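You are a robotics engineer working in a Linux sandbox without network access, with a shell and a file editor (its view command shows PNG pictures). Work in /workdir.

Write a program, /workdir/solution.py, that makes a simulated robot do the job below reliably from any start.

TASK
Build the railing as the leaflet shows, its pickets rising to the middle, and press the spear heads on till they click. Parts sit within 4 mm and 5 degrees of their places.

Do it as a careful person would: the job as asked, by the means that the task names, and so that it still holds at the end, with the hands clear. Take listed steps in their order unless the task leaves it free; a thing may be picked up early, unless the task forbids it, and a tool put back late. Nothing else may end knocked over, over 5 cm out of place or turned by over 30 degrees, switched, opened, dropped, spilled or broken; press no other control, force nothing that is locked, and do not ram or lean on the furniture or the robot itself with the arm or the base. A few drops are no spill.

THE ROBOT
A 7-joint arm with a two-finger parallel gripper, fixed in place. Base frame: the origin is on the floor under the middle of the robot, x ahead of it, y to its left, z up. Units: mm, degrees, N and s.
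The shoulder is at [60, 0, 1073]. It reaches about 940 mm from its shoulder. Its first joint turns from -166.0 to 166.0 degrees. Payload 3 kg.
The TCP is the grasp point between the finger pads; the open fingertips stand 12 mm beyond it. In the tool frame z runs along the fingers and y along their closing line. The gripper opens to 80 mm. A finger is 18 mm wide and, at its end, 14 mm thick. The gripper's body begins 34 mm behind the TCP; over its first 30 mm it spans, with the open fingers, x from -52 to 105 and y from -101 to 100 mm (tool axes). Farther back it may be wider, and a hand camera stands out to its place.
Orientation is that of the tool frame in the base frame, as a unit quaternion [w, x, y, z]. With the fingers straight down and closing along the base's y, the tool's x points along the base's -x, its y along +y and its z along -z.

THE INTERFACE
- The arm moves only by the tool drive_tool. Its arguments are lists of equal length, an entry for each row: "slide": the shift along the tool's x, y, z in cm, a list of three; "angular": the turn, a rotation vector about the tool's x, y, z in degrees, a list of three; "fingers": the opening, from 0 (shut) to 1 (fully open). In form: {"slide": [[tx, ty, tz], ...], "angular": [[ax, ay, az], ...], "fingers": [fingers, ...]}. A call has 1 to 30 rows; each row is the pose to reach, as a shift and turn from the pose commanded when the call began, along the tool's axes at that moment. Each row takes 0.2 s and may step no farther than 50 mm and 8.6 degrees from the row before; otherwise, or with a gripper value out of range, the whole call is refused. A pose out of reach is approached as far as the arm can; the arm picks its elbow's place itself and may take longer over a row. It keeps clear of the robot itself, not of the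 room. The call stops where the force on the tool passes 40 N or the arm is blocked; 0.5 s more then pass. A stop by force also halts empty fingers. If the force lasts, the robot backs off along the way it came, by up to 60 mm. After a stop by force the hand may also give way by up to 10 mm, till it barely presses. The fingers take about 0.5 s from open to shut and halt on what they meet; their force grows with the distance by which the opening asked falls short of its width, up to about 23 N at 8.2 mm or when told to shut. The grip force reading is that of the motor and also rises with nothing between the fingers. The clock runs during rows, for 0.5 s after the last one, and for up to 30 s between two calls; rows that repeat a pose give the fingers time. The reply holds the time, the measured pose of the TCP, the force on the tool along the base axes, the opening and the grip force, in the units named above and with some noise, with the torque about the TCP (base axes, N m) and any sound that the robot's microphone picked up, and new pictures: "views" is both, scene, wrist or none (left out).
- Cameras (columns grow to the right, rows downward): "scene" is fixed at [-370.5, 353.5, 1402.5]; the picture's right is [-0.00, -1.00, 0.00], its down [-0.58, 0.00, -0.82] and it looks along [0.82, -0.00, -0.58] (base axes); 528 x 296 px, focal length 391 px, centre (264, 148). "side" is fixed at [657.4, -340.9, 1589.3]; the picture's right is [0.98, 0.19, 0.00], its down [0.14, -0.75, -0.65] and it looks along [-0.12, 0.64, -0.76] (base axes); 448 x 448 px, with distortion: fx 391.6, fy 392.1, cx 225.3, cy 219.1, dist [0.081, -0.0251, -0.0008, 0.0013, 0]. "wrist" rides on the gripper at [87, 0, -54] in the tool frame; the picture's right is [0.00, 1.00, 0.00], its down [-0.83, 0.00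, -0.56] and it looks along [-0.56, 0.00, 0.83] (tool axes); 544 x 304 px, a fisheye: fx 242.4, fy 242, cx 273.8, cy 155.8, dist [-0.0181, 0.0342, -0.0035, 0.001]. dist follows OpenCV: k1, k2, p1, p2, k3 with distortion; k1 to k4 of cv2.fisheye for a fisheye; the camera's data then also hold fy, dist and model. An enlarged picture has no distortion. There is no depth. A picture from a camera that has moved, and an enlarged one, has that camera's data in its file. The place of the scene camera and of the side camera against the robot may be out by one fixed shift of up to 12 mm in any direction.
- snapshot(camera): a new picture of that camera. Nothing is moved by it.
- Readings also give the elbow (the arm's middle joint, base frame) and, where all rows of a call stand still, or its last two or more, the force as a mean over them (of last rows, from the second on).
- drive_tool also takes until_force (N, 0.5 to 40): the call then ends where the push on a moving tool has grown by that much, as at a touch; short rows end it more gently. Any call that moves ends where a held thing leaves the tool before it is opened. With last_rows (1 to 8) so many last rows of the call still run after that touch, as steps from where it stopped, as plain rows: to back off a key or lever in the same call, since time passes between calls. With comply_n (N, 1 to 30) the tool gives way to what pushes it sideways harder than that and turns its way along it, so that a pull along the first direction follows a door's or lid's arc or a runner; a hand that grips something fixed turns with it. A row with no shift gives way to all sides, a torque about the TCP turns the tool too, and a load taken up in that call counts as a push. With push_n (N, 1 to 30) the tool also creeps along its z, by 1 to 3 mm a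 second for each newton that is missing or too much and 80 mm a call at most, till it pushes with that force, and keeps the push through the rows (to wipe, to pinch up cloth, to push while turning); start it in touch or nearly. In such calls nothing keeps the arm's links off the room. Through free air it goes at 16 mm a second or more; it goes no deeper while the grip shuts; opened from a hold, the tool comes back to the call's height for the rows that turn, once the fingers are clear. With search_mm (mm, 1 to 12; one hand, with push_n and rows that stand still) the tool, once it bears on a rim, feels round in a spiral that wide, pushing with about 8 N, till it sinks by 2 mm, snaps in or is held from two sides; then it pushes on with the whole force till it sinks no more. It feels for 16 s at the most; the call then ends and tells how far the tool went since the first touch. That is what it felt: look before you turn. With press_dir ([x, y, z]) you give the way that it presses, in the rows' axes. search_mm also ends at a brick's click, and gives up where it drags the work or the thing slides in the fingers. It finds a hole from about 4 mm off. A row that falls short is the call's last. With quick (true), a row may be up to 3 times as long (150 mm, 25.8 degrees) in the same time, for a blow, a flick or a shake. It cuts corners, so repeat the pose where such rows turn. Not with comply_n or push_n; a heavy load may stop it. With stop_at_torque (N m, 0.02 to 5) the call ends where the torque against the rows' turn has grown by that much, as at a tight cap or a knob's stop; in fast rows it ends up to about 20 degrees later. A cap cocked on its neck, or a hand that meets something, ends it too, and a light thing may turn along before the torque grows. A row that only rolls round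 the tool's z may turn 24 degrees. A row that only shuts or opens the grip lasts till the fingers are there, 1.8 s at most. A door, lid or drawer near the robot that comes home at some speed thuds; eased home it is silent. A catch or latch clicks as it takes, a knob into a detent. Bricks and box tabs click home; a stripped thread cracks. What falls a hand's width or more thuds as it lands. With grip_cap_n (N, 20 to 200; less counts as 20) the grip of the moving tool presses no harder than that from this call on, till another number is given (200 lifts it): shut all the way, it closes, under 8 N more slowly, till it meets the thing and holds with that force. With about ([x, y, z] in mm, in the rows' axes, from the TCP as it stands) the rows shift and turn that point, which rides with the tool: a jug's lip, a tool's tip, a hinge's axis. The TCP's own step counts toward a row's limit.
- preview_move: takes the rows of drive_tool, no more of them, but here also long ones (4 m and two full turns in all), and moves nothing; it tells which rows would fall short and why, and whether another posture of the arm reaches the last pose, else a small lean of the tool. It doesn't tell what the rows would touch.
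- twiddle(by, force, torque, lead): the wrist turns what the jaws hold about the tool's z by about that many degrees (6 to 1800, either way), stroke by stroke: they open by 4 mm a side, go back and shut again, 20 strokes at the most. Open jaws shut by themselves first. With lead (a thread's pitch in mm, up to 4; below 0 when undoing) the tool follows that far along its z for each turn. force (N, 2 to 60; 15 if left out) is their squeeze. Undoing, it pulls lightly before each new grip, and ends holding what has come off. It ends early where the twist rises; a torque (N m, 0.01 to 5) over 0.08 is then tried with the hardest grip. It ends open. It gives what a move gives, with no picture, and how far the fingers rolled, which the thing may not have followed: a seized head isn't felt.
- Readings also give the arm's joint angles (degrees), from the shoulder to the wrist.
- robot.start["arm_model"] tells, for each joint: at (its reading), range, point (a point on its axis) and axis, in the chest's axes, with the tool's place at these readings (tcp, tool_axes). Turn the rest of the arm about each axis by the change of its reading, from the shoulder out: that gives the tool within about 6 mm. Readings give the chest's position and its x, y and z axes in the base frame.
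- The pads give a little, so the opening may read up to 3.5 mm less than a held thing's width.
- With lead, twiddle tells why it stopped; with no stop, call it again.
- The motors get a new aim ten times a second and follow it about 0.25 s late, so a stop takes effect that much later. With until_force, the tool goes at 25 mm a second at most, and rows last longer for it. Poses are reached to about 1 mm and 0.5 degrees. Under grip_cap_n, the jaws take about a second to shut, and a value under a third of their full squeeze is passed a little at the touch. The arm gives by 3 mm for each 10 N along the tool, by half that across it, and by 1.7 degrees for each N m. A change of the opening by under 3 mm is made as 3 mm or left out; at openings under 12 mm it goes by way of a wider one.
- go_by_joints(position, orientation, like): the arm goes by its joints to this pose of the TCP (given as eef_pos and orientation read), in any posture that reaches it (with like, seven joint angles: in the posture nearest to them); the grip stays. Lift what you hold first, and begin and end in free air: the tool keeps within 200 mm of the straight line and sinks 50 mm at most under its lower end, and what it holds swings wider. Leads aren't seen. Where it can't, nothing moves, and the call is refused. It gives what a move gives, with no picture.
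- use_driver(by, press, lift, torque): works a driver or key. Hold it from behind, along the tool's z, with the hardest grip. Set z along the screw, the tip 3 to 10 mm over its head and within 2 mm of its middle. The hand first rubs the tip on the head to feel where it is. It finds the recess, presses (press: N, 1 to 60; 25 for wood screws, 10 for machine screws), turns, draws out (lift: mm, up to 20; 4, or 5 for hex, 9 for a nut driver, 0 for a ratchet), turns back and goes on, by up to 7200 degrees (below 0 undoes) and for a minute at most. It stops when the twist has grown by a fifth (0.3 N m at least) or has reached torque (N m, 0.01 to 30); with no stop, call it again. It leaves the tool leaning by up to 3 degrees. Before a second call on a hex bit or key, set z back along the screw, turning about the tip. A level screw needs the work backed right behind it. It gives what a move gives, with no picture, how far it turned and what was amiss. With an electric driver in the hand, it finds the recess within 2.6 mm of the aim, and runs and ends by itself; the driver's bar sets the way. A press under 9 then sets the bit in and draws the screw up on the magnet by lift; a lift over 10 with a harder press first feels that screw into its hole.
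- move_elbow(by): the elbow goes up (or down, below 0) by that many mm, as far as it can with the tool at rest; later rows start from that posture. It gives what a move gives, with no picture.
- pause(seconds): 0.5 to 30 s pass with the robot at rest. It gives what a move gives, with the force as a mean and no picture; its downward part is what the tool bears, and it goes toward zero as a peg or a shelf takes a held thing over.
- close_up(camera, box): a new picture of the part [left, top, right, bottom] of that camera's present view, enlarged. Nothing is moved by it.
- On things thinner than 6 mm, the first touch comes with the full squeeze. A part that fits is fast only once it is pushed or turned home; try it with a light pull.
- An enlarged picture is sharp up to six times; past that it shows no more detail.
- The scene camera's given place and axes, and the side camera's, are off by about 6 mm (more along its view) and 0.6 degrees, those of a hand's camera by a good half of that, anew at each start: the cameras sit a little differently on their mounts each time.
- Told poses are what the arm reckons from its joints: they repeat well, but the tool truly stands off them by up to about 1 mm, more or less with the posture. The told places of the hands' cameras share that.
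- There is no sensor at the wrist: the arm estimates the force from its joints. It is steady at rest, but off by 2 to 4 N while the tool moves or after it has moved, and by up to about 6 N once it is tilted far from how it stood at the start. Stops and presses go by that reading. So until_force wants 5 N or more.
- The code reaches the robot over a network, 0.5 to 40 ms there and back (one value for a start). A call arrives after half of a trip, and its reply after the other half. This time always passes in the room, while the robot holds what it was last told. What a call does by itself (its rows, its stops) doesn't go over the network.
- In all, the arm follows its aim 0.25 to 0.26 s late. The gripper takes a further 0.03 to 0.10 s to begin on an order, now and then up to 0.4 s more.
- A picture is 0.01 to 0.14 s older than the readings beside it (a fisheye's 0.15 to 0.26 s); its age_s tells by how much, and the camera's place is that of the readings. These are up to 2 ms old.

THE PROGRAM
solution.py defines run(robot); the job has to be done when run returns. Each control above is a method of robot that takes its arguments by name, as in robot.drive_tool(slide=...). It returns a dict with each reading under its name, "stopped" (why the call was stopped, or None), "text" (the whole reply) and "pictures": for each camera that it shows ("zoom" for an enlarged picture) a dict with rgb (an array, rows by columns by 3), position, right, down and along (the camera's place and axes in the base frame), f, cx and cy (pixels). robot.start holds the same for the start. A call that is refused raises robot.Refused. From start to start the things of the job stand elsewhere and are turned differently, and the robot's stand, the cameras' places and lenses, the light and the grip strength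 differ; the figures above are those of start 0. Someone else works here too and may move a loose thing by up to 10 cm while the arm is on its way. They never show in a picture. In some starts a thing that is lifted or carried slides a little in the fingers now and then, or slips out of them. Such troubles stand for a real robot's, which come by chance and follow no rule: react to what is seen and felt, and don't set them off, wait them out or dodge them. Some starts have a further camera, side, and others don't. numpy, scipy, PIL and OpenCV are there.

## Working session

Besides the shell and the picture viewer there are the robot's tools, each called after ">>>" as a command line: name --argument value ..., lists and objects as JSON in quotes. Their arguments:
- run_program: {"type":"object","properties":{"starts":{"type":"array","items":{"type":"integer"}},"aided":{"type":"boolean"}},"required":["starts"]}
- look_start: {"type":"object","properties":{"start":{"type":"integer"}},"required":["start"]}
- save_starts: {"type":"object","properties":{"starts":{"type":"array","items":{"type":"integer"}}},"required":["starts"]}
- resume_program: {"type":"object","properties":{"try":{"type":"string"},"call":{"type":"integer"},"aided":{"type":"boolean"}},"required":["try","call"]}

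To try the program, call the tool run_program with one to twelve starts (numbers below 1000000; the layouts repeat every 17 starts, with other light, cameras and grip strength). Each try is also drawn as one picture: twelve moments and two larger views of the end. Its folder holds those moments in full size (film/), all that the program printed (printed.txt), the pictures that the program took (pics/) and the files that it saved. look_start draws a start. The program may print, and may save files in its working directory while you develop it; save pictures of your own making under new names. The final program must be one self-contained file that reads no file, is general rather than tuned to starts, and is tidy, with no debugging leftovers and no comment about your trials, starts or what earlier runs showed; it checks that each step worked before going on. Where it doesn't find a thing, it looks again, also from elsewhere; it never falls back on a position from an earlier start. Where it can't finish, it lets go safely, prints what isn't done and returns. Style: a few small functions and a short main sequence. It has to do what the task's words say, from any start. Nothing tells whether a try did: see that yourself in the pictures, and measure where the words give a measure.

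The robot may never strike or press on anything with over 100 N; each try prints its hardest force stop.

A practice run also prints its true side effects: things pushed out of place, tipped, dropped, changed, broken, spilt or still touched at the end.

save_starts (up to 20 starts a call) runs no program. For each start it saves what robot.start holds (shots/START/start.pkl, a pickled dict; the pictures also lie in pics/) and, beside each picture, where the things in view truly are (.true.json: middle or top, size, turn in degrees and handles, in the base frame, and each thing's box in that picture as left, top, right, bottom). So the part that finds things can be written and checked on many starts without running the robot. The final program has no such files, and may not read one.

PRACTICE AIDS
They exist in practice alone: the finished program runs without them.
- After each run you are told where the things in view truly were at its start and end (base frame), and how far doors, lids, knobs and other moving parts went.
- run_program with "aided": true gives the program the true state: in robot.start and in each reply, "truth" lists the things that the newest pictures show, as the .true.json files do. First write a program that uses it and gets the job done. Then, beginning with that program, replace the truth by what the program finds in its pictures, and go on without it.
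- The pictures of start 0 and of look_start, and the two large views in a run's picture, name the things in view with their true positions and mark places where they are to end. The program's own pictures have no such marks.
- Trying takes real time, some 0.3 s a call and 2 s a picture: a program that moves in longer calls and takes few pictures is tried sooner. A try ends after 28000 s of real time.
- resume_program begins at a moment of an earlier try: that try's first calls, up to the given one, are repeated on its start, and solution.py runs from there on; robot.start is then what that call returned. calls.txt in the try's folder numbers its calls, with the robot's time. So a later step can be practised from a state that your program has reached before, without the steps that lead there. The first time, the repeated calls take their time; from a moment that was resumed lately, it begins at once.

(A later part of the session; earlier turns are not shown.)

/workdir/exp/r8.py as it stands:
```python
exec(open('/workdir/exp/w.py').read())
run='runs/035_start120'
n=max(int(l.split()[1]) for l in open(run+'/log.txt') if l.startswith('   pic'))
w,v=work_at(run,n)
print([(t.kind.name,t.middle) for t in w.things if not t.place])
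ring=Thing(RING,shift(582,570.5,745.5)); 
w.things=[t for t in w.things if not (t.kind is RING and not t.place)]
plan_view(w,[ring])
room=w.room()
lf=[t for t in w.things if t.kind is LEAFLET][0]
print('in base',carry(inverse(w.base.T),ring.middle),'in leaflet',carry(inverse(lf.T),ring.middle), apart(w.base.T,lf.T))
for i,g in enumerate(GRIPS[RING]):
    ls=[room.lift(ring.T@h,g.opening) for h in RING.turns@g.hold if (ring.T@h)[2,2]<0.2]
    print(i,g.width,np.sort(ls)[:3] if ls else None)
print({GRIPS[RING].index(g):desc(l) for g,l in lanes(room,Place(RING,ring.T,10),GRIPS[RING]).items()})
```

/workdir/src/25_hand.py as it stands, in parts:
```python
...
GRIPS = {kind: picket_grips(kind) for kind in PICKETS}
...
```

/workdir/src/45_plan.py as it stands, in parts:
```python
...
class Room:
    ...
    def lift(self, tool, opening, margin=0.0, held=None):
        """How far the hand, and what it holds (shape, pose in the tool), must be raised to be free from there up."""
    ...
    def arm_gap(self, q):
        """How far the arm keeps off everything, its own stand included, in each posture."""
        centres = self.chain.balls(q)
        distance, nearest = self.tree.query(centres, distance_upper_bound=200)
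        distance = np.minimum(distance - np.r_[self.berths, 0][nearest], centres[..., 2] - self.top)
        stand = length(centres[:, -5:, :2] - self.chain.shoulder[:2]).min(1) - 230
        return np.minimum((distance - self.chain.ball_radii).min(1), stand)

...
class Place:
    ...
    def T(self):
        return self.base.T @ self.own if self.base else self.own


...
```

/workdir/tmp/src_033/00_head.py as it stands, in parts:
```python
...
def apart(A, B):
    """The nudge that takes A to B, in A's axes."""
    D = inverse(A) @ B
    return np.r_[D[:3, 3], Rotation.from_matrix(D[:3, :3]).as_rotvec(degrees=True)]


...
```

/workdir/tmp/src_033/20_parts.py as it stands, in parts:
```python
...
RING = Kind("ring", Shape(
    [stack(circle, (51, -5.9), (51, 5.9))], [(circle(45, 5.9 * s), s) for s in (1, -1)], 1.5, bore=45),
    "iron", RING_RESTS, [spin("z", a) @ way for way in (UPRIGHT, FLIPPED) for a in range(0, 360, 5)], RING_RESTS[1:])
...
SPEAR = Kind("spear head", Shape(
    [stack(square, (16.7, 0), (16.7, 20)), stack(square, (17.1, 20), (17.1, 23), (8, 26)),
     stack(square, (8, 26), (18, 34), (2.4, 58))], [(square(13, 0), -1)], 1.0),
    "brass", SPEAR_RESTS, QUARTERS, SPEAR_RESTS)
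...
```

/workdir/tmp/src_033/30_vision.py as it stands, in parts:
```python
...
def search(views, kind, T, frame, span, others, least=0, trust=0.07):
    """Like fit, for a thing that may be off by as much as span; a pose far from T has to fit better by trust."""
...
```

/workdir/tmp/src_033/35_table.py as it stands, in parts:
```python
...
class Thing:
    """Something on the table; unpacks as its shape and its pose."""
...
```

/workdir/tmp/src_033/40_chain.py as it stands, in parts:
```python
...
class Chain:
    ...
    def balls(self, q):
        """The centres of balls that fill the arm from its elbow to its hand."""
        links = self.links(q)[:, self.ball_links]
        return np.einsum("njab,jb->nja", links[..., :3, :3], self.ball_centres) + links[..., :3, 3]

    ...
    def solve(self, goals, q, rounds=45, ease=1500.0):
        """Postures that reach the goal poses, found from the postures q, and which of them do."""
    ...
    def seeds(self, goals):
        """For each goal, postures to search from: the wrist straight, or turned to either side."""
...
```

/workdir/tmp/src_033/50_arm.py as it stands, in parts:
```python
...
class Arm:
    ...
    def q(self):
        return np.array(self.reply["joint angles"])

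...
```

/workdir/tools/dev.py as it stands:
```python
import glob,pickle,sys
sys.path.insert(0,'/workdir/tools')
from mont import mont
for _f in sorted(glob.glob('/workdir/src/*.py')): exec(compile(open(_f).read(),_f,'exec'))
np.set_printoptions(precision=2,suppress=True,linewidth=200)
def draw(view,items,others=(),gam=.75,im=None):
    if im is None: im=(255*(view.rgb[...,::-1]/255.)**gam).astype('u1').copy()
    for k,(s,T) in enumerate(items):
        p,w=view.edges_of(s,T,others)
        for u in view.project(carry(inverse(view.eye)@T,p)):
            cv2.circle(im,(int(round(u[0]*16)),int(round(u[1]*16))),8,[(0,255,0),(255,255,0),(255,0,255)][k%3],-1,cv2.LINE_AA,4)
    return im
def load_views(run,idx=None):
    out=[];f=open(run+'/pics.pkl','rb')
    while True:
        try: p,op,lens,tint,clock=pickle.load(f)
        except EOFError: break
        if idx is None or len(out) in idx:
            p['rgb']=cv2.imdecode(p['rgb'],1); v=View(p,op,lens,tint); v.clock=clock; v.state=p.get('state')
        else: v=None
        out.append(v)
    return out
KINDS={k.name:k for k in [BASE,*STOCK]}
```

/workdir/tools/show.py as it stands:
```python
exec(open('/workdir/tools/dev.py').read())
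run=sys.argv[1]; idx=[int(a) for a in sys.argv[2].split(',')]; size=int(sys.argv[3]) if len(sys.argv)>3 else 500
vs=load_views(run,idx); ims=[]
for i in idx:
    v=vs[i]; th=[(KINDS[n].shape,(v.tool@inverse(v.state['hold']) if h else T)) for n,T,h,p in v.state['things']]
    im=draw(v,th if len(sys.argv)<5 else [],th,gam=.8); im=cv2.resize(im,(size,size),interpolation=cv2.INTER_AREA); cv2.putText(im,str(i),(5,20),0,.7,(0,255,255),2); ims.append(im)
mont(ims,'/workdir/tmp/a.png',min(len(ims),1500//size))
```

View /workdir/tmp/a.png

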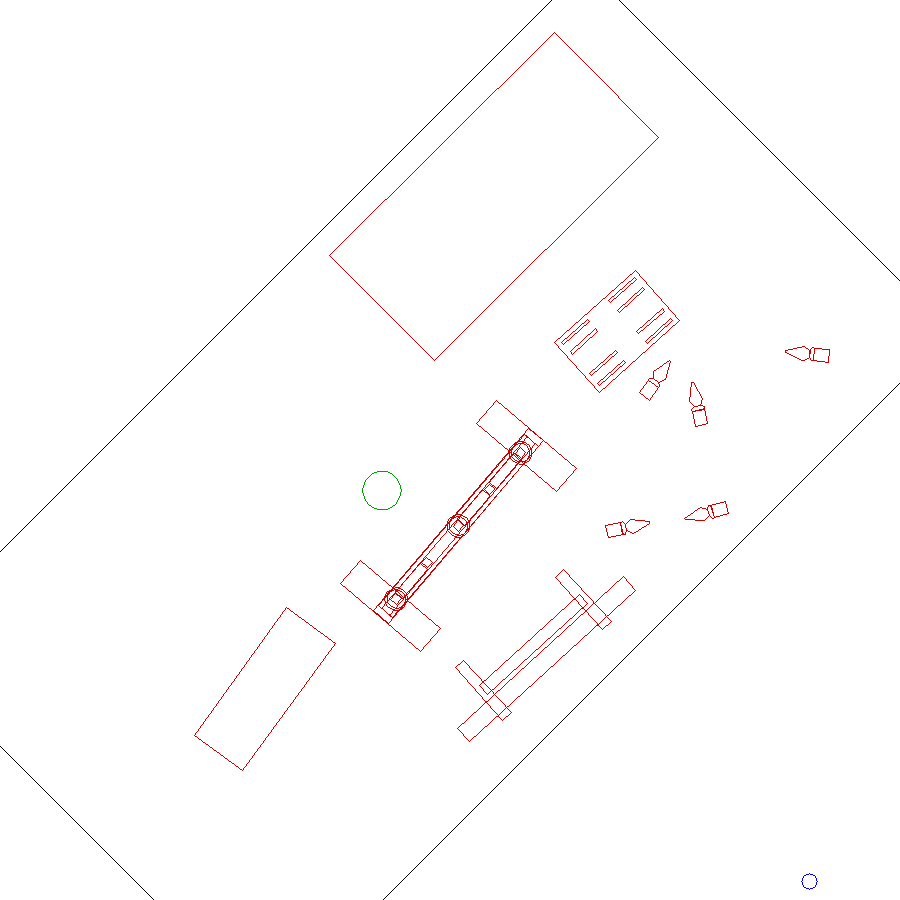

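```bash
cd /workdir; export OMP_NUM_THREADS=1 OPENBLAS_NUM_THREADS=1
cat >> exp/r8.py <<'E'
chain=room.chain
for i,g in enumerate(GRIPS[RING]):
    tools=np.array([ring.T@h for h in RING.turns@g.hold if (ring.T@h)[2,2]<0.2 and room.lift(ring.T@h,g.opening)<=2])
    if not len(tools): continue
    goals=np.repeat(tools,3,0); q,ok=chain.solve(goals,chain.seeds(tools).reshape(-1,7))
    gap=np.where(ok,room.arm_gap(q),-999); k=gap.argmax()
    c=chain.balls(q[k:k+1])[0]; d=room.tree.query(c)[0]-chain.ball_radii
    print(i,len(tools),ok.sum(),gap.max().round(1),q[k].round(),d.round())
E
python exp/r8.py | tail -8
```

```text
9 17 36 -24.4 [  51.   68.   -5.   57.    6.   55. -145.] [312. 312. 224. 145. 117.  88.  38. -19. -24.  54.  48.  56. 108.]
10 32 14 -17.9 [  45.   59.    3.   81.  -18.   21. -154.] [344. 349. 240. 163. 142. 112.  63. -11. -16. -11. -18.   9.  44.]
11 29 0 -999.0 [ 36.  91.  25.  33.   4. 101.  44.] [190. 219. 181. 107.  67.  27. -31. -31. -48.  31.   5. -18. -26.]
12 27 0 -999.0 [  37.   87.   19.   33.    6.   86. -125.] [206. 230. 185. 107.  68.  36. -19. -19. -37.  53.  34.  18.  77.]
13 36 72 -8.6 [ 52.  81. -12.  34.  13.  66.  85.] [253. 240. 202. 123.  92.  66.  23.  -3.  -9.  76.  72.  80.  40.]
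14 36 95 -8.7 [ 51.  81. -11.  33.  12.  66. -95.] [252. 241. 201. 123.  92.  66.  23.  -4.  -9.  76.  72.  80. 154.]
15 37 18 -20.5 [  20.   68.   33.   76.  -41.   29. -181.] [313. 339. 245. 166. 135. 106.  62. -13. -20. -18. -13.  13.  21.]
16 37 23 -19.7 [  41.   60.    9.   81.  -22.   21. -161.] [341. 347. 238. 160. 143. 116.  67. -10. -18. -12. -20.   7.  34.]
```

```bash
cd /workdir; n=$(grep -n "does not go into" runs/035_start116/log.txt | cut -d: -f1); sed -n "$((n-75)),$((n+3))p" runs/035_start116/log.txt | cut -c1-215 | grep -v "^   pic" | head -70
```

```text
   mv 566 970.1 [265.4 277.1 820. ] err [-0.34 -0.26 -0.01 -0.21  0.12  0.07] F [2.4, -1.8, 0.1] gap 27.6 0.0 q [   7    4   43  166  -16   11 -136]  mean force: [2.37, -1.79, 0.07]
   mv 567 973.2 [265.  277.4 754.4] err [-0.61 -0.68  0.09  0.26  0.09  0.07] F [-0.6, -1.5, 0.3] gap 27.6 0.2 q [  32   21    8  157  -61    3 -100] 
   mv 568 974.6 [264.9 277.4 754.4] err [-0.71 -0.71  0.09  0.26  0.09  0.07] F [-0.7, -1.6, 0.3] gap 16.3 38.5 q [  32   21    8  157  -61    3 -100]  mean force: [-0.67, -1.56, 0.28]
   mv 569 975.7 [265.2 276.7 774.4] err [-0.67  0.05  0.09  0.26  0.09  0.07] F [0.4, -0.8, -2.1] gap 16.3 39.1 q [  24   16   17  160  -52    6 -108] 
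   mv 570 977.1 [264.9 277.2 819.8] err [-0.78 -0.53  0.19  0.06 -0.06  0.07] F [0.0, -1.9, -2.8] gap 16.2 38.2 q [   3    4   46  166  -16   12 -135] 
   mv 571 980.8 [362.1 426.7 880.8] err [ 0.19 -0.   -0.12 -0.32  0.09 -0.31] F [-0.6, -1.2, 0.8] gap 16.2 39.0 q [ 19  20  27 126  35  50 -40] 
   mv 572 983.8 [ 440.1  614.7 1079.1] err [-0.33  0.29  0.16  0.4  -0.   -0.2 ] F [-1.6, -2.3, -1.1] gap 16.2 39.0 q [35 37  9 87 86 86 56] 
   mv 573 984.9 [ 440.3  614.6 1019.5] err [ 0.07  0.37 -0.04  0.01  0.01 -0.02] F [-1.8, -4.2, 3.1] gap 16.2 38.7 q [34 42 10 87 85 86 51] 
  held spear head 0.42 [ -2.02   0.18 -10.5   -0.03   5.9    0.06] 
  base 0.0 [ 0.  0. -0.  0.  0. -0.]
   mv 576 988.4 [ 446.2  606.2 1016.7] err [-0.72 -0.19  0.46 -0.1  -0.2  -0.09] F [-3.2, -2.6, 1.3] gap 16.2 38.7 q [32 45 11 87 88 90 49] 
  held spear head 0.4 [ 0.3   0.   -0.23 -0.    0.31  0.02] 
  base 0.0 [ 0.  0. -0.  0.  0. -0.]
   mv 579 991.1 [447.  606.1 984.2] err [ 1.02 -0.02  0.24 -0.02  0.18 -0.06] F [-1.7, -2.9, -0.7] gap 16.2 38.6 q [32 49 11 85 87 90 47] 
  held spear head 0.42 [ 0.04 -0.01 -0.4  -0.01  1.75  0.03] 
  base 0.0 [ 0.  0. -0.  0.  0. -0.]
  lower spear head low 0.0 rise 19
   mv 582 993.7 [447.1 605.9 976.6] err [-0.47 -0.02  0.27  0.04 -0.29  0.23] F [-1.7, -3.1, -0.3] gap 16.2 38.8 q [33 50 10 85 89 92 47] 
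   mv 583 995.2 [446.8 606.3 974.6] err [11.34 -0.    2.43  0.12 -0.11  0.23] F [-1.5, -5.2, 1.2] gap 16.2 39.0 q [33 50 10 84 89 92 46] stopped in row 5: the force on the tool changed by as much as was asked; the c
   mv 584 996.0 [447.9 604.8 982.7] err [-0.19 -0.14 -1.05 -0.06 -0.18  0.18] F [-1.6, -5.4, 0.5] gap 16.2 39.0 q [32 49 10 85 89 92 47] 
  held spear head 0.44 [-0.52 -0.   -0.15 -0.    1.99  0.04] 
  base 0.0 [ 0.  0. -0.  0.  0. -0.]
  lower spear head low 0.0 rise 19
   mv 587 998.6 [447.8 604.9 976.9] err [ 0.35  0.25 -0.69  0.04 -0.2  -0.47] F [-1.7, -4.0, 0.2] gap 16.2 38.7 q [32 51 11 84 89 93 46] 
   mv 588 1000.2 [447.7 605.7 973.9] err [11.08  0.68  1.87  0.12  0.2  -0.55] F [-3.7, -4.4, 2.6] gap 16.2 38.9 q [32 51 11 84 89 93 45] stopped in row 5: the force on the tool changed by as much as was asked; the 
   mv 589 1001.0 [447.1 604.4 981.9] err [-0.65 -0.6  -0.78 -0.05 -0.02  0.13] F [-3.1, -4.4, -0.4] gap 16.2 39.0 q [32 50 11 85 89 93 46] 
  held spear head 0.44 [-0.09  0.   -0.04 -0.    0.26  0.04] 
  base 0.0 [ 0.  0. -0.  0.  0. -0.]
  lower spear head low 0.0 rise 19
   mv 592 1003.6 [450.  605.4 976.7] err [ 0.03 -0.   -0.13 -0.01 -0.37  0.06] F [-2.9, -3.5, 1.7] gap 16.2 38.9 q [32 51 11 84 89 93 46] 
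   mv 593 1005.3 [449.8 605.9 974. ] err [11.06  0.14  2.37  0.15  0.07 -0.08] F [-2.8, -2.6, 2.5] gap 16.2 39.0 q [32 52 11 83 89 93 46] stopped in row 5: the force on the tool changed by as much as was asked; the 
   mv 594 1006.0 [447.4 605.2 982.6] err [-0.05 -0.21 -0.23 -0.48 -0.47  0.06] F [-3.0, -2.9, -1.1] gap 16.2 39.2 q [32 50 12 85 90 92 46] 
  held spear head 0.46 [ 0.06 -0.02  0.06  0.   -0.3   0.03] 
  base 0.0 [ 0.  0. -0.  0.  0. -0.]
  lower spear head low 0.0 rise 19
   mv 597 1008.5 [444.8 605.7 976.8] err [-0.02  0.04  0.22  0.05 -0.09  0.11] F [-2.3, -2.6, 0.1] gap 16.2 38.4 q [32 51 12 85 89 92 46] 
   mv 598 1010.5 [444.1 606.2 962.8] err [-0.17 -0.16  1.04  0.02 -0.01  0.15] F [-2.8, -2.9, 1.6] gap 16.2 38.9 q [32 52 12 84 89 92 45] 
   mv 599 1012.9 [445.6 607.1 958.5] err [14.08 -0.37  4.89  0.16  0.8  -0.27] F [-3.6, -1.1, 4.3] gap 16.2 38.5 q [31 54 12 83 89 93 45] stopped in row 10: the force on the tool changed by as much as was asked; the
   mv 600 1013.8 [446.8 605.1 982.8] err [-0.01 -0.73  0.1   0.05 -0.88  0.47] F [-2.8, -5.2, -2.2] gap 16.2 38.5 q [31 50 12 85 88 91 47] 
  held spear head 0.48 [-1.72 -0.13  0.92  0.02 -1.49 -0.03] 
  base 0.0 [ 0.  0. -0.  0.  0. -0.]
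  lower spear head low 0.0 rise 19
   mv 603 1016.3 [447.8 607.8 974.5] err [-0.54 -0.49 -0.74  0.11 -0.15 -0.01] F [-2.2, -3.5, 0.1] gap 16.2 39.1 q [32 51 12 84 88 91 46] 
   mv 604 1018.4 [448.1 608.5 961.4] err [ 0.3   0.2  -0.28  0.1   0.    0.06] F [-2.5, -4.0, 3.4] gap 16.2 38.7 q [32 53 12 83 87 91 46] 
   mv 605 1020.9 [446.7 608.3 958.7] err [16.2   1.32  3.66  0.17  0.61 -0.29] F [-2.7, -3.5, 1.4] gap 16.2 38.4 q [31 53 12 83 87 91 45] stopped in row 10: the force on the tool changed by as much as was asked; the
   mv 606 1021.9 [447.  605.7 980.8] err [-0.21 -0.11 -0.94  0.09 -0.93  0.17] F [-3.1, -3.3, -0.3] gap 16.2 39.6 q [31 50 12 85 87 90 47] 
  held spear head 0.49 [-0.41 -0.08  0.21  0.01 -0.67 -0.04] 
  base 0.0 [ 0.  0. -0.  0.  0. -0.]
  lower spear head low 0.0 rise 19
   mv 609 1024.5 [444.8 604.3 974.7] err [-0.11  0.03 -0.07 -0.48  0.04  0.48] F [-1.7, -3.0, 1.7] gap 16.2 38.7 q [31 50 13 86 88 90 46] 
   mv 610 1026.6 [444.7 604.6 961.2] err [ 0.35  0.15  0.29 -0.55  0.07  0.4 ] F [-1.6, -0.9, 2.5] gap 16.2 38.7 q [31 51 13 85 87 90 45] 
   mv 611 1029.0 [445.4 607.7 958.6] err [16.46  0.31  3.56 -0.29  1.04 -0.13] F [-2.6, -3.2, 4.3] gap 16.2 39.3 q [31 53 13 84 87 90 45] stopped in row 9: the force on the tool changed by as much as was asked; the 
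   mv 612 1029.9 [446.3 606.5 981.2] err [ 0.41  0.24 -0.14  0.26  0.03  0.17] F [-2.4, -2.5, -0.8] gap 16.2 38.9 q [30 50 13 85 87 90 47] 
  held spear head 0.48 [ 0.05 -0.   -0.04 -0.   -0.01 -0.02] 
  base 0.0 [ 0.  0. -0.  0.  0. -0.]
  lower spear head low 0.0 rise 19
   mv 615 1032.5 [444.5 608.5 974.2] err [-0.41 -0.21 -0.11 -0.22 -0.13 -0.28] F [-0.6, -3.9, -0.4] gap 16.2 39.2 q [31 50 14 85 87 89 46] 
   mv 616 1034.4 [444.5 608.4 960.8] err [ 0.2  -0.28 -0.1  -0.32 -0.16 -0.39] F [-2.5, -5.2, 4.2] gap 16.2 38.6 q [31 52 14 84 86 89 45] 
   mv 617 1036.8 [445.2 608.8 958.6] err [16.54  0.96  4.43 -0.23  0.09 -0.54] F [-2.9, -2.7, 2.2] gap 16.2 39.2 q [30 52 14 84 86 89 45] stopped in row 10: the force on the tool changed by as much as was asked; the
   mv 618 1037.8 [445.2 606.  980.4] err [-0.23 -0.84  0.03  0.1  -0.25  0.4 ] F [-0.9, -2.0, -1.1] gap 16.2 39.1 q [30 50 14 85 86 89 47] 
  held spear head 0.47 [-0.24  0.01  0.09 -0.   -0.14 -0.02] 
  base 0.0 [ 0.  0. -0.  0.  0. -0.]
  lower spear head low 0.0 rise 19
   mv 621 1040.3 [447.6 603.9 974.4] err [-0.07 -0.35 -0.47 -0.3  -0.45 -0.03] F [-2.7, -3.4, 1.2] gap 16.2 39.1 q [30 50 14 85 86 89 46] 
   mv 622 1042.0 [447.2 605.  971.2] err [10.49  0.05  2.04 -0.22 -0.2  -0.18] F [-1.4, -3.6, 1.3] gap 16.2 39.5 q [30 51 14 85 86 89 46] stopped in row 5: the force on the tool changed by as much as was asked; the 
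TROUBLE a spear head does not go into its place
PUT BACK
   mv 623 1043.0 [447.  604.3 983.1] err [-0.27 -0.61 -0.43  0.   -0.    0.  ] F [-1.1, -4.3, -1.7] gap 16.2 38.8 q [29 49 14 86 86 89 47] 
   mv 624 1051.0 [265.4 277.5 948.9] err [ 0.17 -0.29  0.07 -0.05 -0.08 -0.09] F [-1.3, -1.7, -2.6] gap 16.2 38.5 q [  22  -29   36  164   24   42 -164] 
```

```bash
cd /workdir; grep -B7 -E "TROUBLE a (collar|ring)" runs/035_start121/log.txt | cut -c1-230
```

```text
   pic 34 f 332.6
  held collar 0.64 [ 0.19 -0.11 -0.69 -2.6  -0.42 -7.03] TRUE [-0.1  0.4 -0.4] tilt 0
  base 0.88 [ 0.41  0.09 -0.04 -0.    0.    0.  ]
   mv 163 264.7 [ 634.2  640.1 1018.8] err [-0.34  0.41 -0.4  -0.01 -0.03  0.32] F [2.2, -0.8, -2.5] gap 21.5 22.9 q [ 46  62   2  35   6  64 -22] 
   pic 35 f 326.6
  held collar 0.6 [  0.03  -0.2   -0.05  -6.8    0.01 -18.27] TRUE [-0.3  0.3 -0.8] tilt 0
  base 0.86 [ 0.12 -0.18 -0.05 -0.    0.   -0.03]
TROUBLE a collar is held so that it cannot be put in its place
--
   pic 45 f 1159.0
  locate collar 0.87 [-1.14 -0.13 -0.08  0.01  0.01 -1.11] TRUE [-0.3 -0.6 -0.1] tilt 0
   mv 205 351.5 [173.4 587.8 856.3] err [-0.27 -0.26 -0.1   0.07 -0.12  0.23] F [0.9, -3.4, 1.0] gap 35.5 0.0 q [ 80  28   4 112 -29  48 -56]  mean force: [0.81, -3.18, 0.99]
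   mv 206 354.7 [173.5 587.9 792. ] err [-0.04 -0.39 -0.55  0.09 -0.01  0.24] F [0.0, -4.5, 2.2] gap 35.5 0.1 q [ 80  36   3 110 -32  42 -52] 
   mv 207 356.0 [173.5 587.9 791.9] err [-0.07 -0.39 -0.46  0.07 -0.12  0.23] F [-0.4, -3.9, 1.7] gap 22.5 22.8 q [ 80  36   3 110 -32  42 -52]  mean force: [-0.3, -4.1, 1.76]
   mv 208 357.3 [173.3 587.7 812.3] err [-0.05 -0.14 -0.88  0.07 -0.12  0.23] F [0.4, -3.1, -1.4] gap 0.0 16.2 q [ 80  34   3 111 -31  44 -53] stopped in row 3: the held thing left the tool; the commanded pose is now the measured 
   mv 209 358.4 [173.5 587.6 856. ] err [-0.22 -0.11  0.24  0.07 -0.12  0.23] F [1.0, -2.9, -2.2] gap 0.0 15.8 q [ 79  29   5 112 -30  48 -55] 
TROUBLE a collar slipped out of the fingers
--
   pic 55 f 1170.8
  locate collar 0.87 [-0.03  0.6  -0.06 -0.01  0.01  3.15] TRUE [-0.9  0.  -0. ] tilt 0
   mv 243 430.3 [173.5 589.6 856.9] err [-0.36  0.49  0.08 -0.38  0.08  0.08] F [1.4, -3.4, 1.1] gap 35.2 0.0 q [ 80  29   4 111 -28  49 -55]  mean force: [1.44, -3.36, 1.13]
   mv 244 433.4 [174.3 589.6 790.9] err [ 0.15  0.2   0.85 -0.51  0.1   0.17] F [0.2, -2.9, 1.4] gap 35.2 0.1 q [ 80  37   3 109 -31  44 -52] 
   mv 245 434.8 [174.3 589.6 790.9] err [ 0.15  0.2   0.85 -0.51  0.1   0.17] F [0.0, -3.0, 1.1] gap 22.5 22.8 q [ 80  37   3 109 -31  44 -52]  mean force: [0.18, -2.82, 1.17]
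   mv 246 436.0 [173.7 589.8 810.8] err [-0.48  0.23  0.73 -0.38  0.08  0.08] F [1.7, -3.1, -2.3] gap 0.0 16.4 q [ 80  34   3 110 -30  45 -53] stopped in row 3: the held thing left the tool; the commanded pose is now the measured 
   mv 247 437.6 [173.9 589.9 856.6] err [-0.22  0.06  0.45 -0.11 -0.21  0.24] F [0.6, -3.4, -1.0] gap 0.0 16.7 q [ 79  29   5 111 -29  49 -55] 
TROUBLE a collar slipped out of the fingers
--
  locate collar 0.81 [ 0.63 -0.16 -0.01  0.01  0.02 -1.16] TRUE [-0.7  0.6 -0.3] tilt 0
   mv 304 555.6 [384.2 744.9 856.2] err [-0.19 -0.06  0.07 -0.17 -0.02  0.17] F [2.3, -2.0, 0.3] gap 35.2 0.0 q [68 54 -2 73 -1 33  8]  mean force: [2.18, -2.22, 0.23]
   mv 305 558.7 [384.1 745.  791.4] err [-0.31  0.08 -0.16 -0.17 -0.02  0.17] F [2.0, -3.8, 1.8] gap 35.2 0.0 q [68 62 -2 70 -1 29  9] 
   mv 306 560.1 [384.1 744.9 791.3] err [-0.19  0.03 -0.09 -0.17 -0.02  0.17] F [2.4, -4.1, 1.9] gap 22.8 22.7 q [68 62 -2 70 -1 29  9]  mean force: [2.08, -4.02, 2.0]
   mv 307 561.2 [384.1 744.4 810.7] err [ 0.42 -0.23  0.32 -0.13  0.13  0.16] F [3.1, -4.0, -2.8] gap 22.8 23.3 q [68 59 -2 71 -1 30  9] 
   mv 308 562.5 [384.3 744.9 856. ] err [-0.17 -0.15  0.27 -0.13  0.13  0.16] F [2.7, -2.7, -3.7] gap 22.8 22.6 q [68 54 -2 73 -1 33  9] 
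   mv 309 564.4 [474.2 674.3 942.8] err [-77.88  69.83 150.79   7.45  -0.88  18.81] F [7.3, -3.0, 4.5] gap 0.0 17.3 q [ 58  42   0  82   7  36 -16] the held thing left the tool; the commanded pose is now the measured one heard: th
TROUBLE a collar slipped out of the fingers
--
   pic 96 f 1141.1
  locate ring 0.86 [-0.16  0.05  0.54  0.   -1.    0.  ] TRUE [-0.9 -0.8 -0.7] tilt 90
   mv 440 802.7 [716.7 290.9 866.3] err [ 0.06  0.56  0.11  0.02  0.06 -0.25] F [-0.8, -3.5, -2.0] gap 22.5 0.0 q [ 27  42  -1  88 -12  48 -98]  mean force: [-0.69, -3.42, -1.73]
   mv 441 805.8 [717.1 291.5 800.9] err [-0.17 -0.14  0.35  0.02  0.06 -0.25] F [0.8, -2.7, 0.7] gap 22.5 0.1 q [ 26  49  -1  86 -13  43 -97] 
   mv 442 807.1 [717.  291.5 801. ] err [-0.21 -0.06  0.24  0.02  0.06 -0.25] F [0.9, -2.1, 0.7] gap 11.8 23.0 q [ 26  49  -1  86 -13  43 -97]  mean force: [0.93, -2.5, 0.84]
   mv 443 808.2 [716.8 291.4 820.3] err [-0.39  0.15  0.92 -0.02 -0.04 -0.25] F [2.0, -2.7, -2.2] gap 11.8 23.3 q [ 26  47  -1  87 -13  44 -97] 
   mv 444 809.3 [716.4 291.6 859. ] err [-1.92  0.32  7.18  0.02  0.06 -0.25] F [2.5, -3.4, -1.2] gap 0.0 15.7 q [ 26  43   0  88 -13  47 -98] stopped in row 4: the held thing left the tool; the commanded pose is now the measured 
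TROUBLE a ring slipped out of the fingers
--
  locate ring 0.88 [ 0.03  0.06  0.59  0.   -0.33 -0.  ] TRUE [-0.1 -0.5 -0.7] tilt 90
   mv 486 922.1 [771.8 230.3 865.8] err [ 0.96 -0.21  0.15 -0.08 -0.08 -0.22] F [1.0, -3.8, 0.3] gap 22.5 0.1 q [  22   47   -2   81  -17   48 -101]  mean force: [0.94, -3.91, 0.19]
   mv 487 925.2 [771.5 231.  800.7] err [ 0.14 -0.45  0.45 -0.13  0.07 -0.23] F [1.3, -2.6, 0.4] gap 22.5 0.1 q [ 22  54  -2  79 -18  44 -99] 
   mv 488 926.5 [771.5 231.1 800.7] err [ 0.07 -0.52  0.43 -0.13  0.07 -0.23] F [1.4, -2.7, 0.4] gap 11.5 22.9 q [ 22  54  -2  79 -18  44 -99]  mean force: [1.45, -2.72, 0.23]
   mv 489 927.8 [770.9 231.2 821. ] err [-0.31 -0.14  0.02 -0.03  0.02 -0.21] F [0.8, -4.2, -1.8] gap 11.8 23.4 q [ 22  51  -2  80 -18  45 -99] 
   mv 490 928.9 [770.9 230.2 865.7] err [ 0.43  0.53  0.12 -0.08 -0.08 -0.22] F [0.8, -4.5, -2.3] gap 11.8 22.7 q [  21   47   -1   81  -17   48 -100] 
   mv 491 931.6 [ 649.5  568.5 1000.2] err [-7.54 61.15 25.44 -2.87  0.78 15.07] F [0.9, -2.1, 1.1] gap 0.0 16.4 q [  41   54    6   50   -9   66 -162] the held thing left the tool; the commanded pose is now the measured one heard
TROUBLE a ring slipped out of the fingers
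--
   pic 122 f 1138.6
  locate ring 0.84 [-0.13  0.06  0.46 -0.   -0.06 -0.  ] TRUE [-0.2 -0.6 -0.8] tilt 90
   mv 534 1043.6 [756.8 331.2 865.8] err [-0.5  -0.15  0.28 -0.02 -0.02  0.22] F [1.6, -4.2, 0.2] gap 23.2 0.0 q [ 30  53  -3  69 -15  55 -95]  mean force: [1.6, -4.24, 0.16]
   mv 535 1046.7 [756.6 330.6 800.8] err [-0.15  0.4   0.17  0.03  0.08  0.23] F [0.3, -3.8, 1.1] gap 23.2 0.0 q [ 30  59  -3  67 -16  51 -93] 
   mv 536 1048.0 [756.6 330.5 800.7] err [-0.1   0.47  0.29 -0.02 -0.02  0.22] F [0.2, -3.6, 0.9] gap 11.5 23.9 q [ 30  59  -3  68 -16  51 -93]  mean force: [0.34, -3.58, 0.83]
   mv 537 1049.3 [756.6 331.6 820.1] err [-1.05 -0.27  0.66 -0.02 -0.02  0.22] F [1.5, -4.3, -0.9] gap 0.0 17.0 q [ 30  57  -2  68 -16  52 -94] stopped in row 3: the held thing left the tool; the commanded pose is now the measured
   mv 538 1050.6 [757.  330.6 866. ] err [ 0.11  0.1   0.24 -0.02 -0.02  0.22] F [0.4, -5.5, -0.6] gap 0.0 16.8 q [ 30  53  -2  69 -16  55 -95] 
TROUBLE a ring slipped out of the fingers
```

```bash
cd /workdir; for r in runs/0[1-3]*; do [ -f $r/log.txt ] || continue; n=$(grep -c "^transfer" $r/log.txt); [ $n -gt 12 ] || continue; f=$(grep -m1 -E "gap (9|10)\.[0-9] [0-9]{2}" $r/log.txt | sed -E 's/.*gap [0-9.]+ ([0-9.]+).*/\1/'); echo "$r n=$n F=$f $(grep -E "TROUBLE.*slipped" $r/log.txt | sed -E 's/TROUBLE a (.*) slipped.*/\1/' | tr '\n' ',') | slid: $(awk '/^transfer/{c=0} /^  held/{c++; s=$0; sub(/.*[0-9] \[/,"",s); split($0,a,"["); split(a[2],v," "); if (v[3]+0>3.5 || v[3]+0<-3.5) printf "%s:%s ", $2, v[3]}' $r/log.txt)"; done
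```

```text
runs/016_start51 n=23 F=44.6  | slid: ring:-3.8 spear:-5.72 spear:-7.02 spear:-6.57 spear:-6.69 spear:-6.87 spear:-6.58 spear:-7.11 spear:-6.72 spear:-5.73 spear:-4.82 spear:-6.38 spear:-6.49 spear:-6.38 spear:-5.54 spear:-7.57 spear:-5.98 
runs/016_start59 n=23 F=40.3  | slid: 
runs/016_start60 n=21 F=21.2  | slid: 
runs/016_start61 n=28 F=28.5  | slid: 
runs/017_start62 n=14 F=32.3  | slid: 
runs/017_start63 n=18 F=33.6  | slid: 
runs/017_start64 n=24 F=44.2  | slid: 
runs/017_start65 n=25 F=33.9 spear head, | slid: 
runs/017_start66 n=25 F=27.3  | slid: 
runs/017_start67 n=25 F=45.1  | slid: ring:4.69 
runs/017_start69 n=23 F=37.2  | slid: 
runs/017_start70 n=25 F=29.4 long picket,spear head, | slid: 
runs/017_start71 n=31 F=39.1 spear head, | slid: 
runs/017_start73 n=13 F=25.1  | slid: 
runs/019_start56 n=15 F=27.0  | slid: 
runs/019_start62 n=29 F=31.8  | slid: 
runs/019_start73 n=19 F=25.1  | slid: 
runs/019_start75 n=18 F=28.2 short picket,short picket, | slid: 
runs/019_start76 n=28 F=37.5 spear head, | slid: 
runs/020_start78 n=23 F=35.7 long picket, | slid: 
runs/020_start79 n=27 F=44.5 short picket,flat rail, | slid: 
runs/020_start81 n=21 F=23.3  | slid: 
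runs/020_start82 n=26 F=25.7  | slid: 
runs/020_start89 n=27 F=32.8 medium picket, | slid: collar:-4.43 
runs/020_start90 n=21 F=41.3 collar, | slid: 
runs/020_start91 n=21 F=35.0  | slid: 
runs/020_start97 n=23 F=34.8  | slid: 
runs/022_start55 n=13 F=37.2  | slid: 
runs/022_start62 n=25 F=31.8 spear head, | slid: 
runs/022_start63 n=28 F=34.1  | slid: ring:6.39 ring:-5.46 
runs/022_start73 n=19 F=24.7  | slid: 
runs/022_start83 n=28 F=25.0  | slid: 
runs/022_start84 n=35 F=22.3 spear head, | slid: 
runs/024_start100 n=21 F=44.3  | slid: 
runs/024_start101 n=24 F=34.1 spear head, | slid: 
runs/024_start102 n=20 F=26.0  | slid: 
runs/024_start103 n=21 F=27.9  | slid: ring:3.88 ring:3.54 
runs/024_start104 n=22 F=29.7  | slid: 
runs/024_start105 n=23 F=42.0 collar, | slid: 
runs/024_start106 n=23 F=25.1  | slid: 
runs/024_start107 n=20 F=20.7  | slid: 
runs/033_start108 n=26 F=29.8  | slid: 
runs/033_start109 n=17 F=24.0  | slid: 
runs/033_start110 n=23 F=41.0  | slid: 
runs/033_start112 n=28 F=33.2  | slid: 
runs/033_start113 n=25 F=26.3  | slid: 
runs/033_start114 n=30 F=42.8 spear head,spear head, | slid: 
runs/033_start115 n=24 F=23.9  | slid: 
runs/035_start116 n=28 F=39.5 medium picket, | slid: spear:-10.5 
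runs/035_start117 n=22 F=42.2  | slid: 
runs/035_start118 n=22 F=27.0  | slid: 
runs/035_start119 n=19 F=27.8  | slid: 
runs/035_start120 n=16 F=33.3 collar, | slid: 
runs/035_start121 n=33 F=22.8 collar,collar,collar,ring,ring,ring, | slid: 
runs/035_start128 n=20 F=30.8  | slid: 
runs/035_start130 n=21 F=40.8  | slid: 
```

```bash
cd /workdir; export OMP_NUM_THREADS=1; n=$(grep -n "does not go into" runs/035_start116/log.txt | cut -d: -f1); sed -n "$((n-95)),$((n-62))p" runs/035_start116/log.txt | cut -c1-150 | grep -v "^   mv"; sed -n "$((n+1)),$((n+110))p" runs/035_start116/log.txt | cut -c1-150 | grep -v "^   mv"
```

```text
   pic 113 f 405.5
   pic 114 f 405.5
   pic 115 f 405.5
  base 0.78 [-0.4   0.47  0.55 -0.   -0.   -0.06]
  sits spear head 0.01 [-1.73 -1.59 -0.51 -1.07  0.11  1.1 ] share 0.01 across 2.03 
  sits spear head 0.01 [-1.79 -0.47  0.11  0.23  2.48  0.2 ] share 0.01 across 0.79 
  sits spear head 0.04 [-0.48  1.35 -1.69  0.54  1.19 -0.78] share 0.03 across 1.94 
slots [0.01 0.01 0.01 0.01 0.01] []
find spear head 1 [0.66 0.3 ]
askew spear head [0.66 0.3  0.63 0.33]
  found spear head 0.66 True [282.4  284.6  748.93] 89.0 
things {} z 739.81 cpu 315.3
transfer spear head grip 10 0.67 0.18 tops 65 65 goal [  0.   0. 203.]
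   pic 116 f 869.7
  locate spear head 0.86 [-0.06 -0.77  0.2  -0.05 -0.    0.  ] 
   pic 117 f 427.7
  held spear head 0.42 [ -2.02   0.18 -10.5   -0.03   5.9    0.06] 
  base 0.0 [ 0.  0. -0.  0.  0. -0.]
   pic 118 f 399.3
  held spear head 0.4 [ 0.3   0.   -0.23 -0.    0.31  0.02] 
PUT BACK
   pic 127 f 405.5
   pic 128 f 405.5
   pic 129 f 405.5
   pic 130 f 405.5
   pic 131 f 405.5
   pic 132 f 405.5
   pic 133 f 405.5
   pic 134 f 405.5
   pic 135 f 405.5
  base 0.79 [-0.42  0.46  0.36  0.   -0.   -0.08]
slots [0.01 0.01 0.01 0.01 0.01] []
things {} z 739.81 cpu 339.22
transfer spear head grip 8 0.59 0.27 tops 65 65 goal [  0.   0. 203.]
   pic 136 f 907.9
  locate spear head 0.84 [-0.18  0.41 -6.42  0.37 -0.   -0.01] 
transfer spear head grip 8 0.61 0.27 tops 65 65 goal [  0.   0. 203.]
   pic 137 f 907.9
  locate spear head 0.83 [-0.05 -0.12 -0.09  0.05 -0.   -0.  ] 
   pic 138 f 417.3
  held spear head 0.88 [-0.62  0.1   0.05 -0.01 -0.13 -0.  ] 
  base 0.0 [ 0.  0. -0.  0.  0. -0.]
   pic 139 f 413.1
  held spear head 0.9 [ 0.02  0.03 -0.02 -0.01 -0.   -0.01] 
  base 0.0 [ 0.  0. -0.  0.  0. -0.]
  lower spear head low 0.0 rise 19
   pic 140 f 987.6
  base 0.0 [ 0.  0. -0.  0.  0. -0.]
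  sits spear head 0.96 [ 0.51 -0.56 -0.26 -0.04 -0.52  0.44] share 0.96 across 0.65 
transfer spear head grip 8 0.67 0.2 tops 65 93.17 goal [-64.   0. 183.]
   pic 141 f 886.1
  locate spear head 0.9 [-0.05 -0.1   0.48  0.27 -0.   -0.01] 
   pic 142 f 417.3
  held spear head 0.88 [ 0.55  0.08 -0.32 -0.01 -0.24 -0.02] 
  base 0.0 [ 0.  0. -0.  0.  0. -0.]
   pic 143 f 421.4
  held spear head 0.87 [ 0.05  0.02 -0.01 -0.    0.06 -0.03] 
  base 0.0 [ 0.  0. -0.  0.  0. -0.]
  lower spear head low 0.0 rise 19
   pic 144 f 989.5
  base 0.0 [ 0.  0. -0.  0.  0. -0.]
  sits spear head 0.96 [ 0.14 -0.28 -0.29  0.41 -0.19 -0.01] share 0.85 across 0.57 
transfer spear head grip 31 0.98 3.2 tops 65 65 halt [638.8   -0.41 748.21]
   pic 145 f 903.1
  locate spear head 0.89 [-0.04  0.24 -1.3  -0.01  0.01 -0.  ] 
```

```bash
cd /workdir; export OMP_NUM_THREADS=1; rm -f tmp/a.png; python tools/show.py runs/035_start116 116,117,119,122,136,138 500
```

```text
(no output)
```

View /workdir/tmp/a.png

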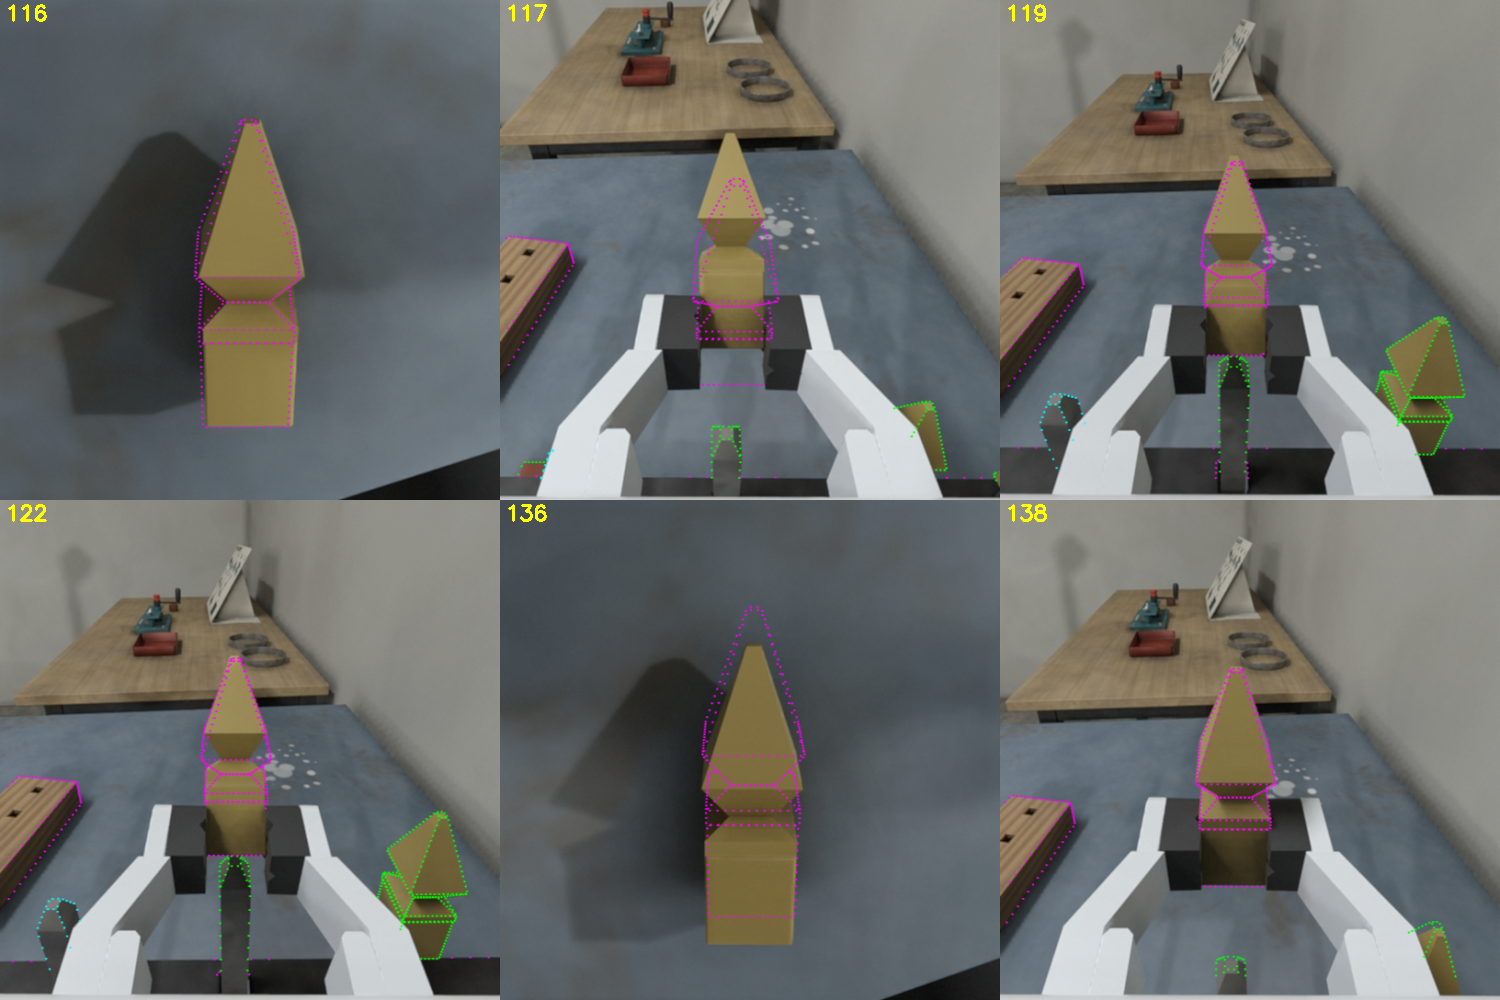

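```bash
cd /workdir; cat runs/02[24]*/log.txt runs/03[35]*/log.txt | grep "^  held" | sed -E 's/^  held (short |medium |long )?([a-z]+)[a-z ]* ([0-9.]+) .*/\2 \3/' | python -c "
import sys,collections,numpy as np
d=collections.defaultdict(list)
for l in sys.stdin: k,s=l.split(); d[k].append(float(s))
for k,v in d.items(): print(k,len(v),np.sort(v)[:25],np.median(v))
"; cat runs/02[024]*/log.txt runs/03[35]*/log.txt | grep -E "^TROUBLE" | sed -E 's/(short|medium|long) //' | sort | uniq -c | sort -rn
```

```text
spear 329 [0.4  0.42 0.42 0.44 0.44 0.46 0.47 0.48 0.48 0.49 0.69 0.7  0.7  0.7
 0.71 0.71 0.71 0.72 0.72 0.72 0.73 0.73 0.73 0.73 0.74] 0.89
picket 322 [0.78 0.8  0.83 0.84 0.85 0.85 0.85 0.85 0.85 0.86 0.86 0.86 0.86 0.86
 0.86 0.86 0.86 0.86 0.86 0.86 0.87 0.87 0.87 0.87 0.87] 0.93
collar 217 [0.6  0.62 0.62 0.64 0.64 0.64 0.64 0.66 0.67 0.67 0.67 0.67 0.68 0.68
 0.68 0.68 0.68 0.69 0.69 0.69 0.69 0.7  0.7  0.7  0.71] 0.78
channel 58 [0.55 0.56 0.56 0.56 0.57 0.57 0.57 0.58 0.58 0.58 0.58 0.58 0.58 0.59
 0.59 0.6  0.6  0.63 0.63 0.63 0.63 0.63 0.64 0.64 0.65] 0.665
ring 275 [0.23 0.5  0.58 0.6  0.6  0.61 0.62 0.64 0.64 0.65 0.67 0.67 0.67 0.68
 0.71 0.72 0.73 0.74 0.74 0.74 0.74 0.75 0.75 0.76 0.77] 0.91
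flat 50 [0.61 0.62 0.65 0.65 0.66 0.66 0.66 0.67 0.68 0.68 0.68 0.68 0.69 0.7
 0.7  0.71 0.71 0.72 0.72 0.73 0.74 0.74 0.74 0.74 0.74] 0.745
      9 TROUBLE a ring does not sit in its place
      8 TROUBLE a collar slipped out of the fingers
      7 TROUBLE no picket is in sight and within reach
      7 TROUBLE a picket was dropped for a test
      5 TROUBLE no ring is in sight and within reach
      5 TROUBLE a spear head slipped out of the fingers
      4 TROUBLE there is no free way for the arm
      4 TROUBLE no spear head is in sight and within reach
      4 TROUBLE a spear head is not where it was
      4 TROUBLE a spear head could not be reached by the fingers
      4 TROUBLE a ring was dropped for a test
      4 TROUBLE a picket slipped out of the fingers
      4 TROUBLE a collar was dropped for a test
      3 TROUBLE no collar is in sight and within reach
      3 TROUBLE no channel rail is in sight and within reach
      3 TROUBLE a ring slipped out of the fingers
      3 TROUBLE a ring is not where it was
      2 TROUBLE a spear head was dropped for a test
      2 TROUBLE a channel rail was dropped for a test
      1 TROUBLE a spear head is held so that it cannot be put in its place
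      1 TROUBLE a spear head has shifted in the fingers
      1 TROUBLE a spear head does not go into its place
      1 TROUBLE a ring has shifted in the fingers
      1 TROUBLE a flat rail slipped out of the fingers
      1 TROUBLE a collar is held so that it cannot be put in its place
```

```bash
cd /workdir; export OMP_NUM_THREADS=1 OPENBLAS_NUM_THREADS=1
cat > exp/r9.py <<'E'
exec(open('/workdir/exp/w.py').read())
run='runs/035_start116'
vs=load_views(run,[117,119,122,138])
for p in (117,119,122,138):
    v=vs[p]; th=[Thing(KINDS[k],T) for k,T,h,pl in v.state['things'] if not h]
    T0=v.tool@inverse(v.state['hold'])
    for span in ([8,.3,8,.2,6,.2],[8,.3,8,.2,45,.2],[12,.3,12,.2,60,.2]):
        t=time.time(); T,s=search([v],SPEAR,T0,v.tool,np.array(span),th); print(p,span,round(s,2),apart(v.state['hold'],inverse(T)@v.tool),round(time.time()-t,1))
E
python exp/r9.py
```

```text
117 [8, 0.3, 8, 0.2, 6, 0.2] 0.42 [ -2.02   0.18 -10.5   -0.03   5.9    0.06] 0.4
117 [8, 0.3, 8, 0.2, 45, 0.2] 0.79 [-9.7   0.2  -7.   -0.03 38.19  0.06] 0.3
117 [12, 0.3, 12, 0.2, 60, 0.2] 0.79 [-9.62  0.19 -7.31 -0.03 37.98  0.05] 0.4
119 [8, 0.3, 8, 0.2, 6, 0.2] 0.42 [ 0.04 -0.01 -0.4  -0.01  1.75  0.03] 0.4
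119 [8, 0.3, 8, 0.2, 45, 0.2] 0.8 [-8.1  -0.03  2.29 -0.   32.81  0.01] 0.3
119 [12, 0.3, 12, 0.2, 60, 0.2] 0.8 [-8.1  -0.03  2.29 -0.   32.81  0.01] 0.5
122 [8, 0.3, 8, 0.2, 6, 0.2] 0.46 [ 0.06 -0.02  0.06  0.   -0.3   0.03] 0.5
122 [8, 0.3, 8, 0.2, 45, 0.2] 0.81 [-7.78 -0.05  2.46  0.02 29.3  -0.03] 0.3
122 [12, 0.3, 12, 0.2, 60, 0.2] 0.81 [-7.78 -0.05  2.46  0.02 29.3  -0.03] 0.5
138 [8, 0.3, 8, 0.2, 6, 0.2] 0.88 [-0.62  0.1   0.05 -0.01 -0.13 -0.  ] 0.5
138 [8, 0.3, 8, 0.2, 45, 0.2] 0.88 [-0.62  0.1   0.05 -0.01 -0.13 -0.  ] 0.3
138 [12, 0.3, 12, 0.2, 60, 0.2] 0.88 [-0.62  0.1   0.05 -0.01 -0.13 -0.  ] 0.5
```

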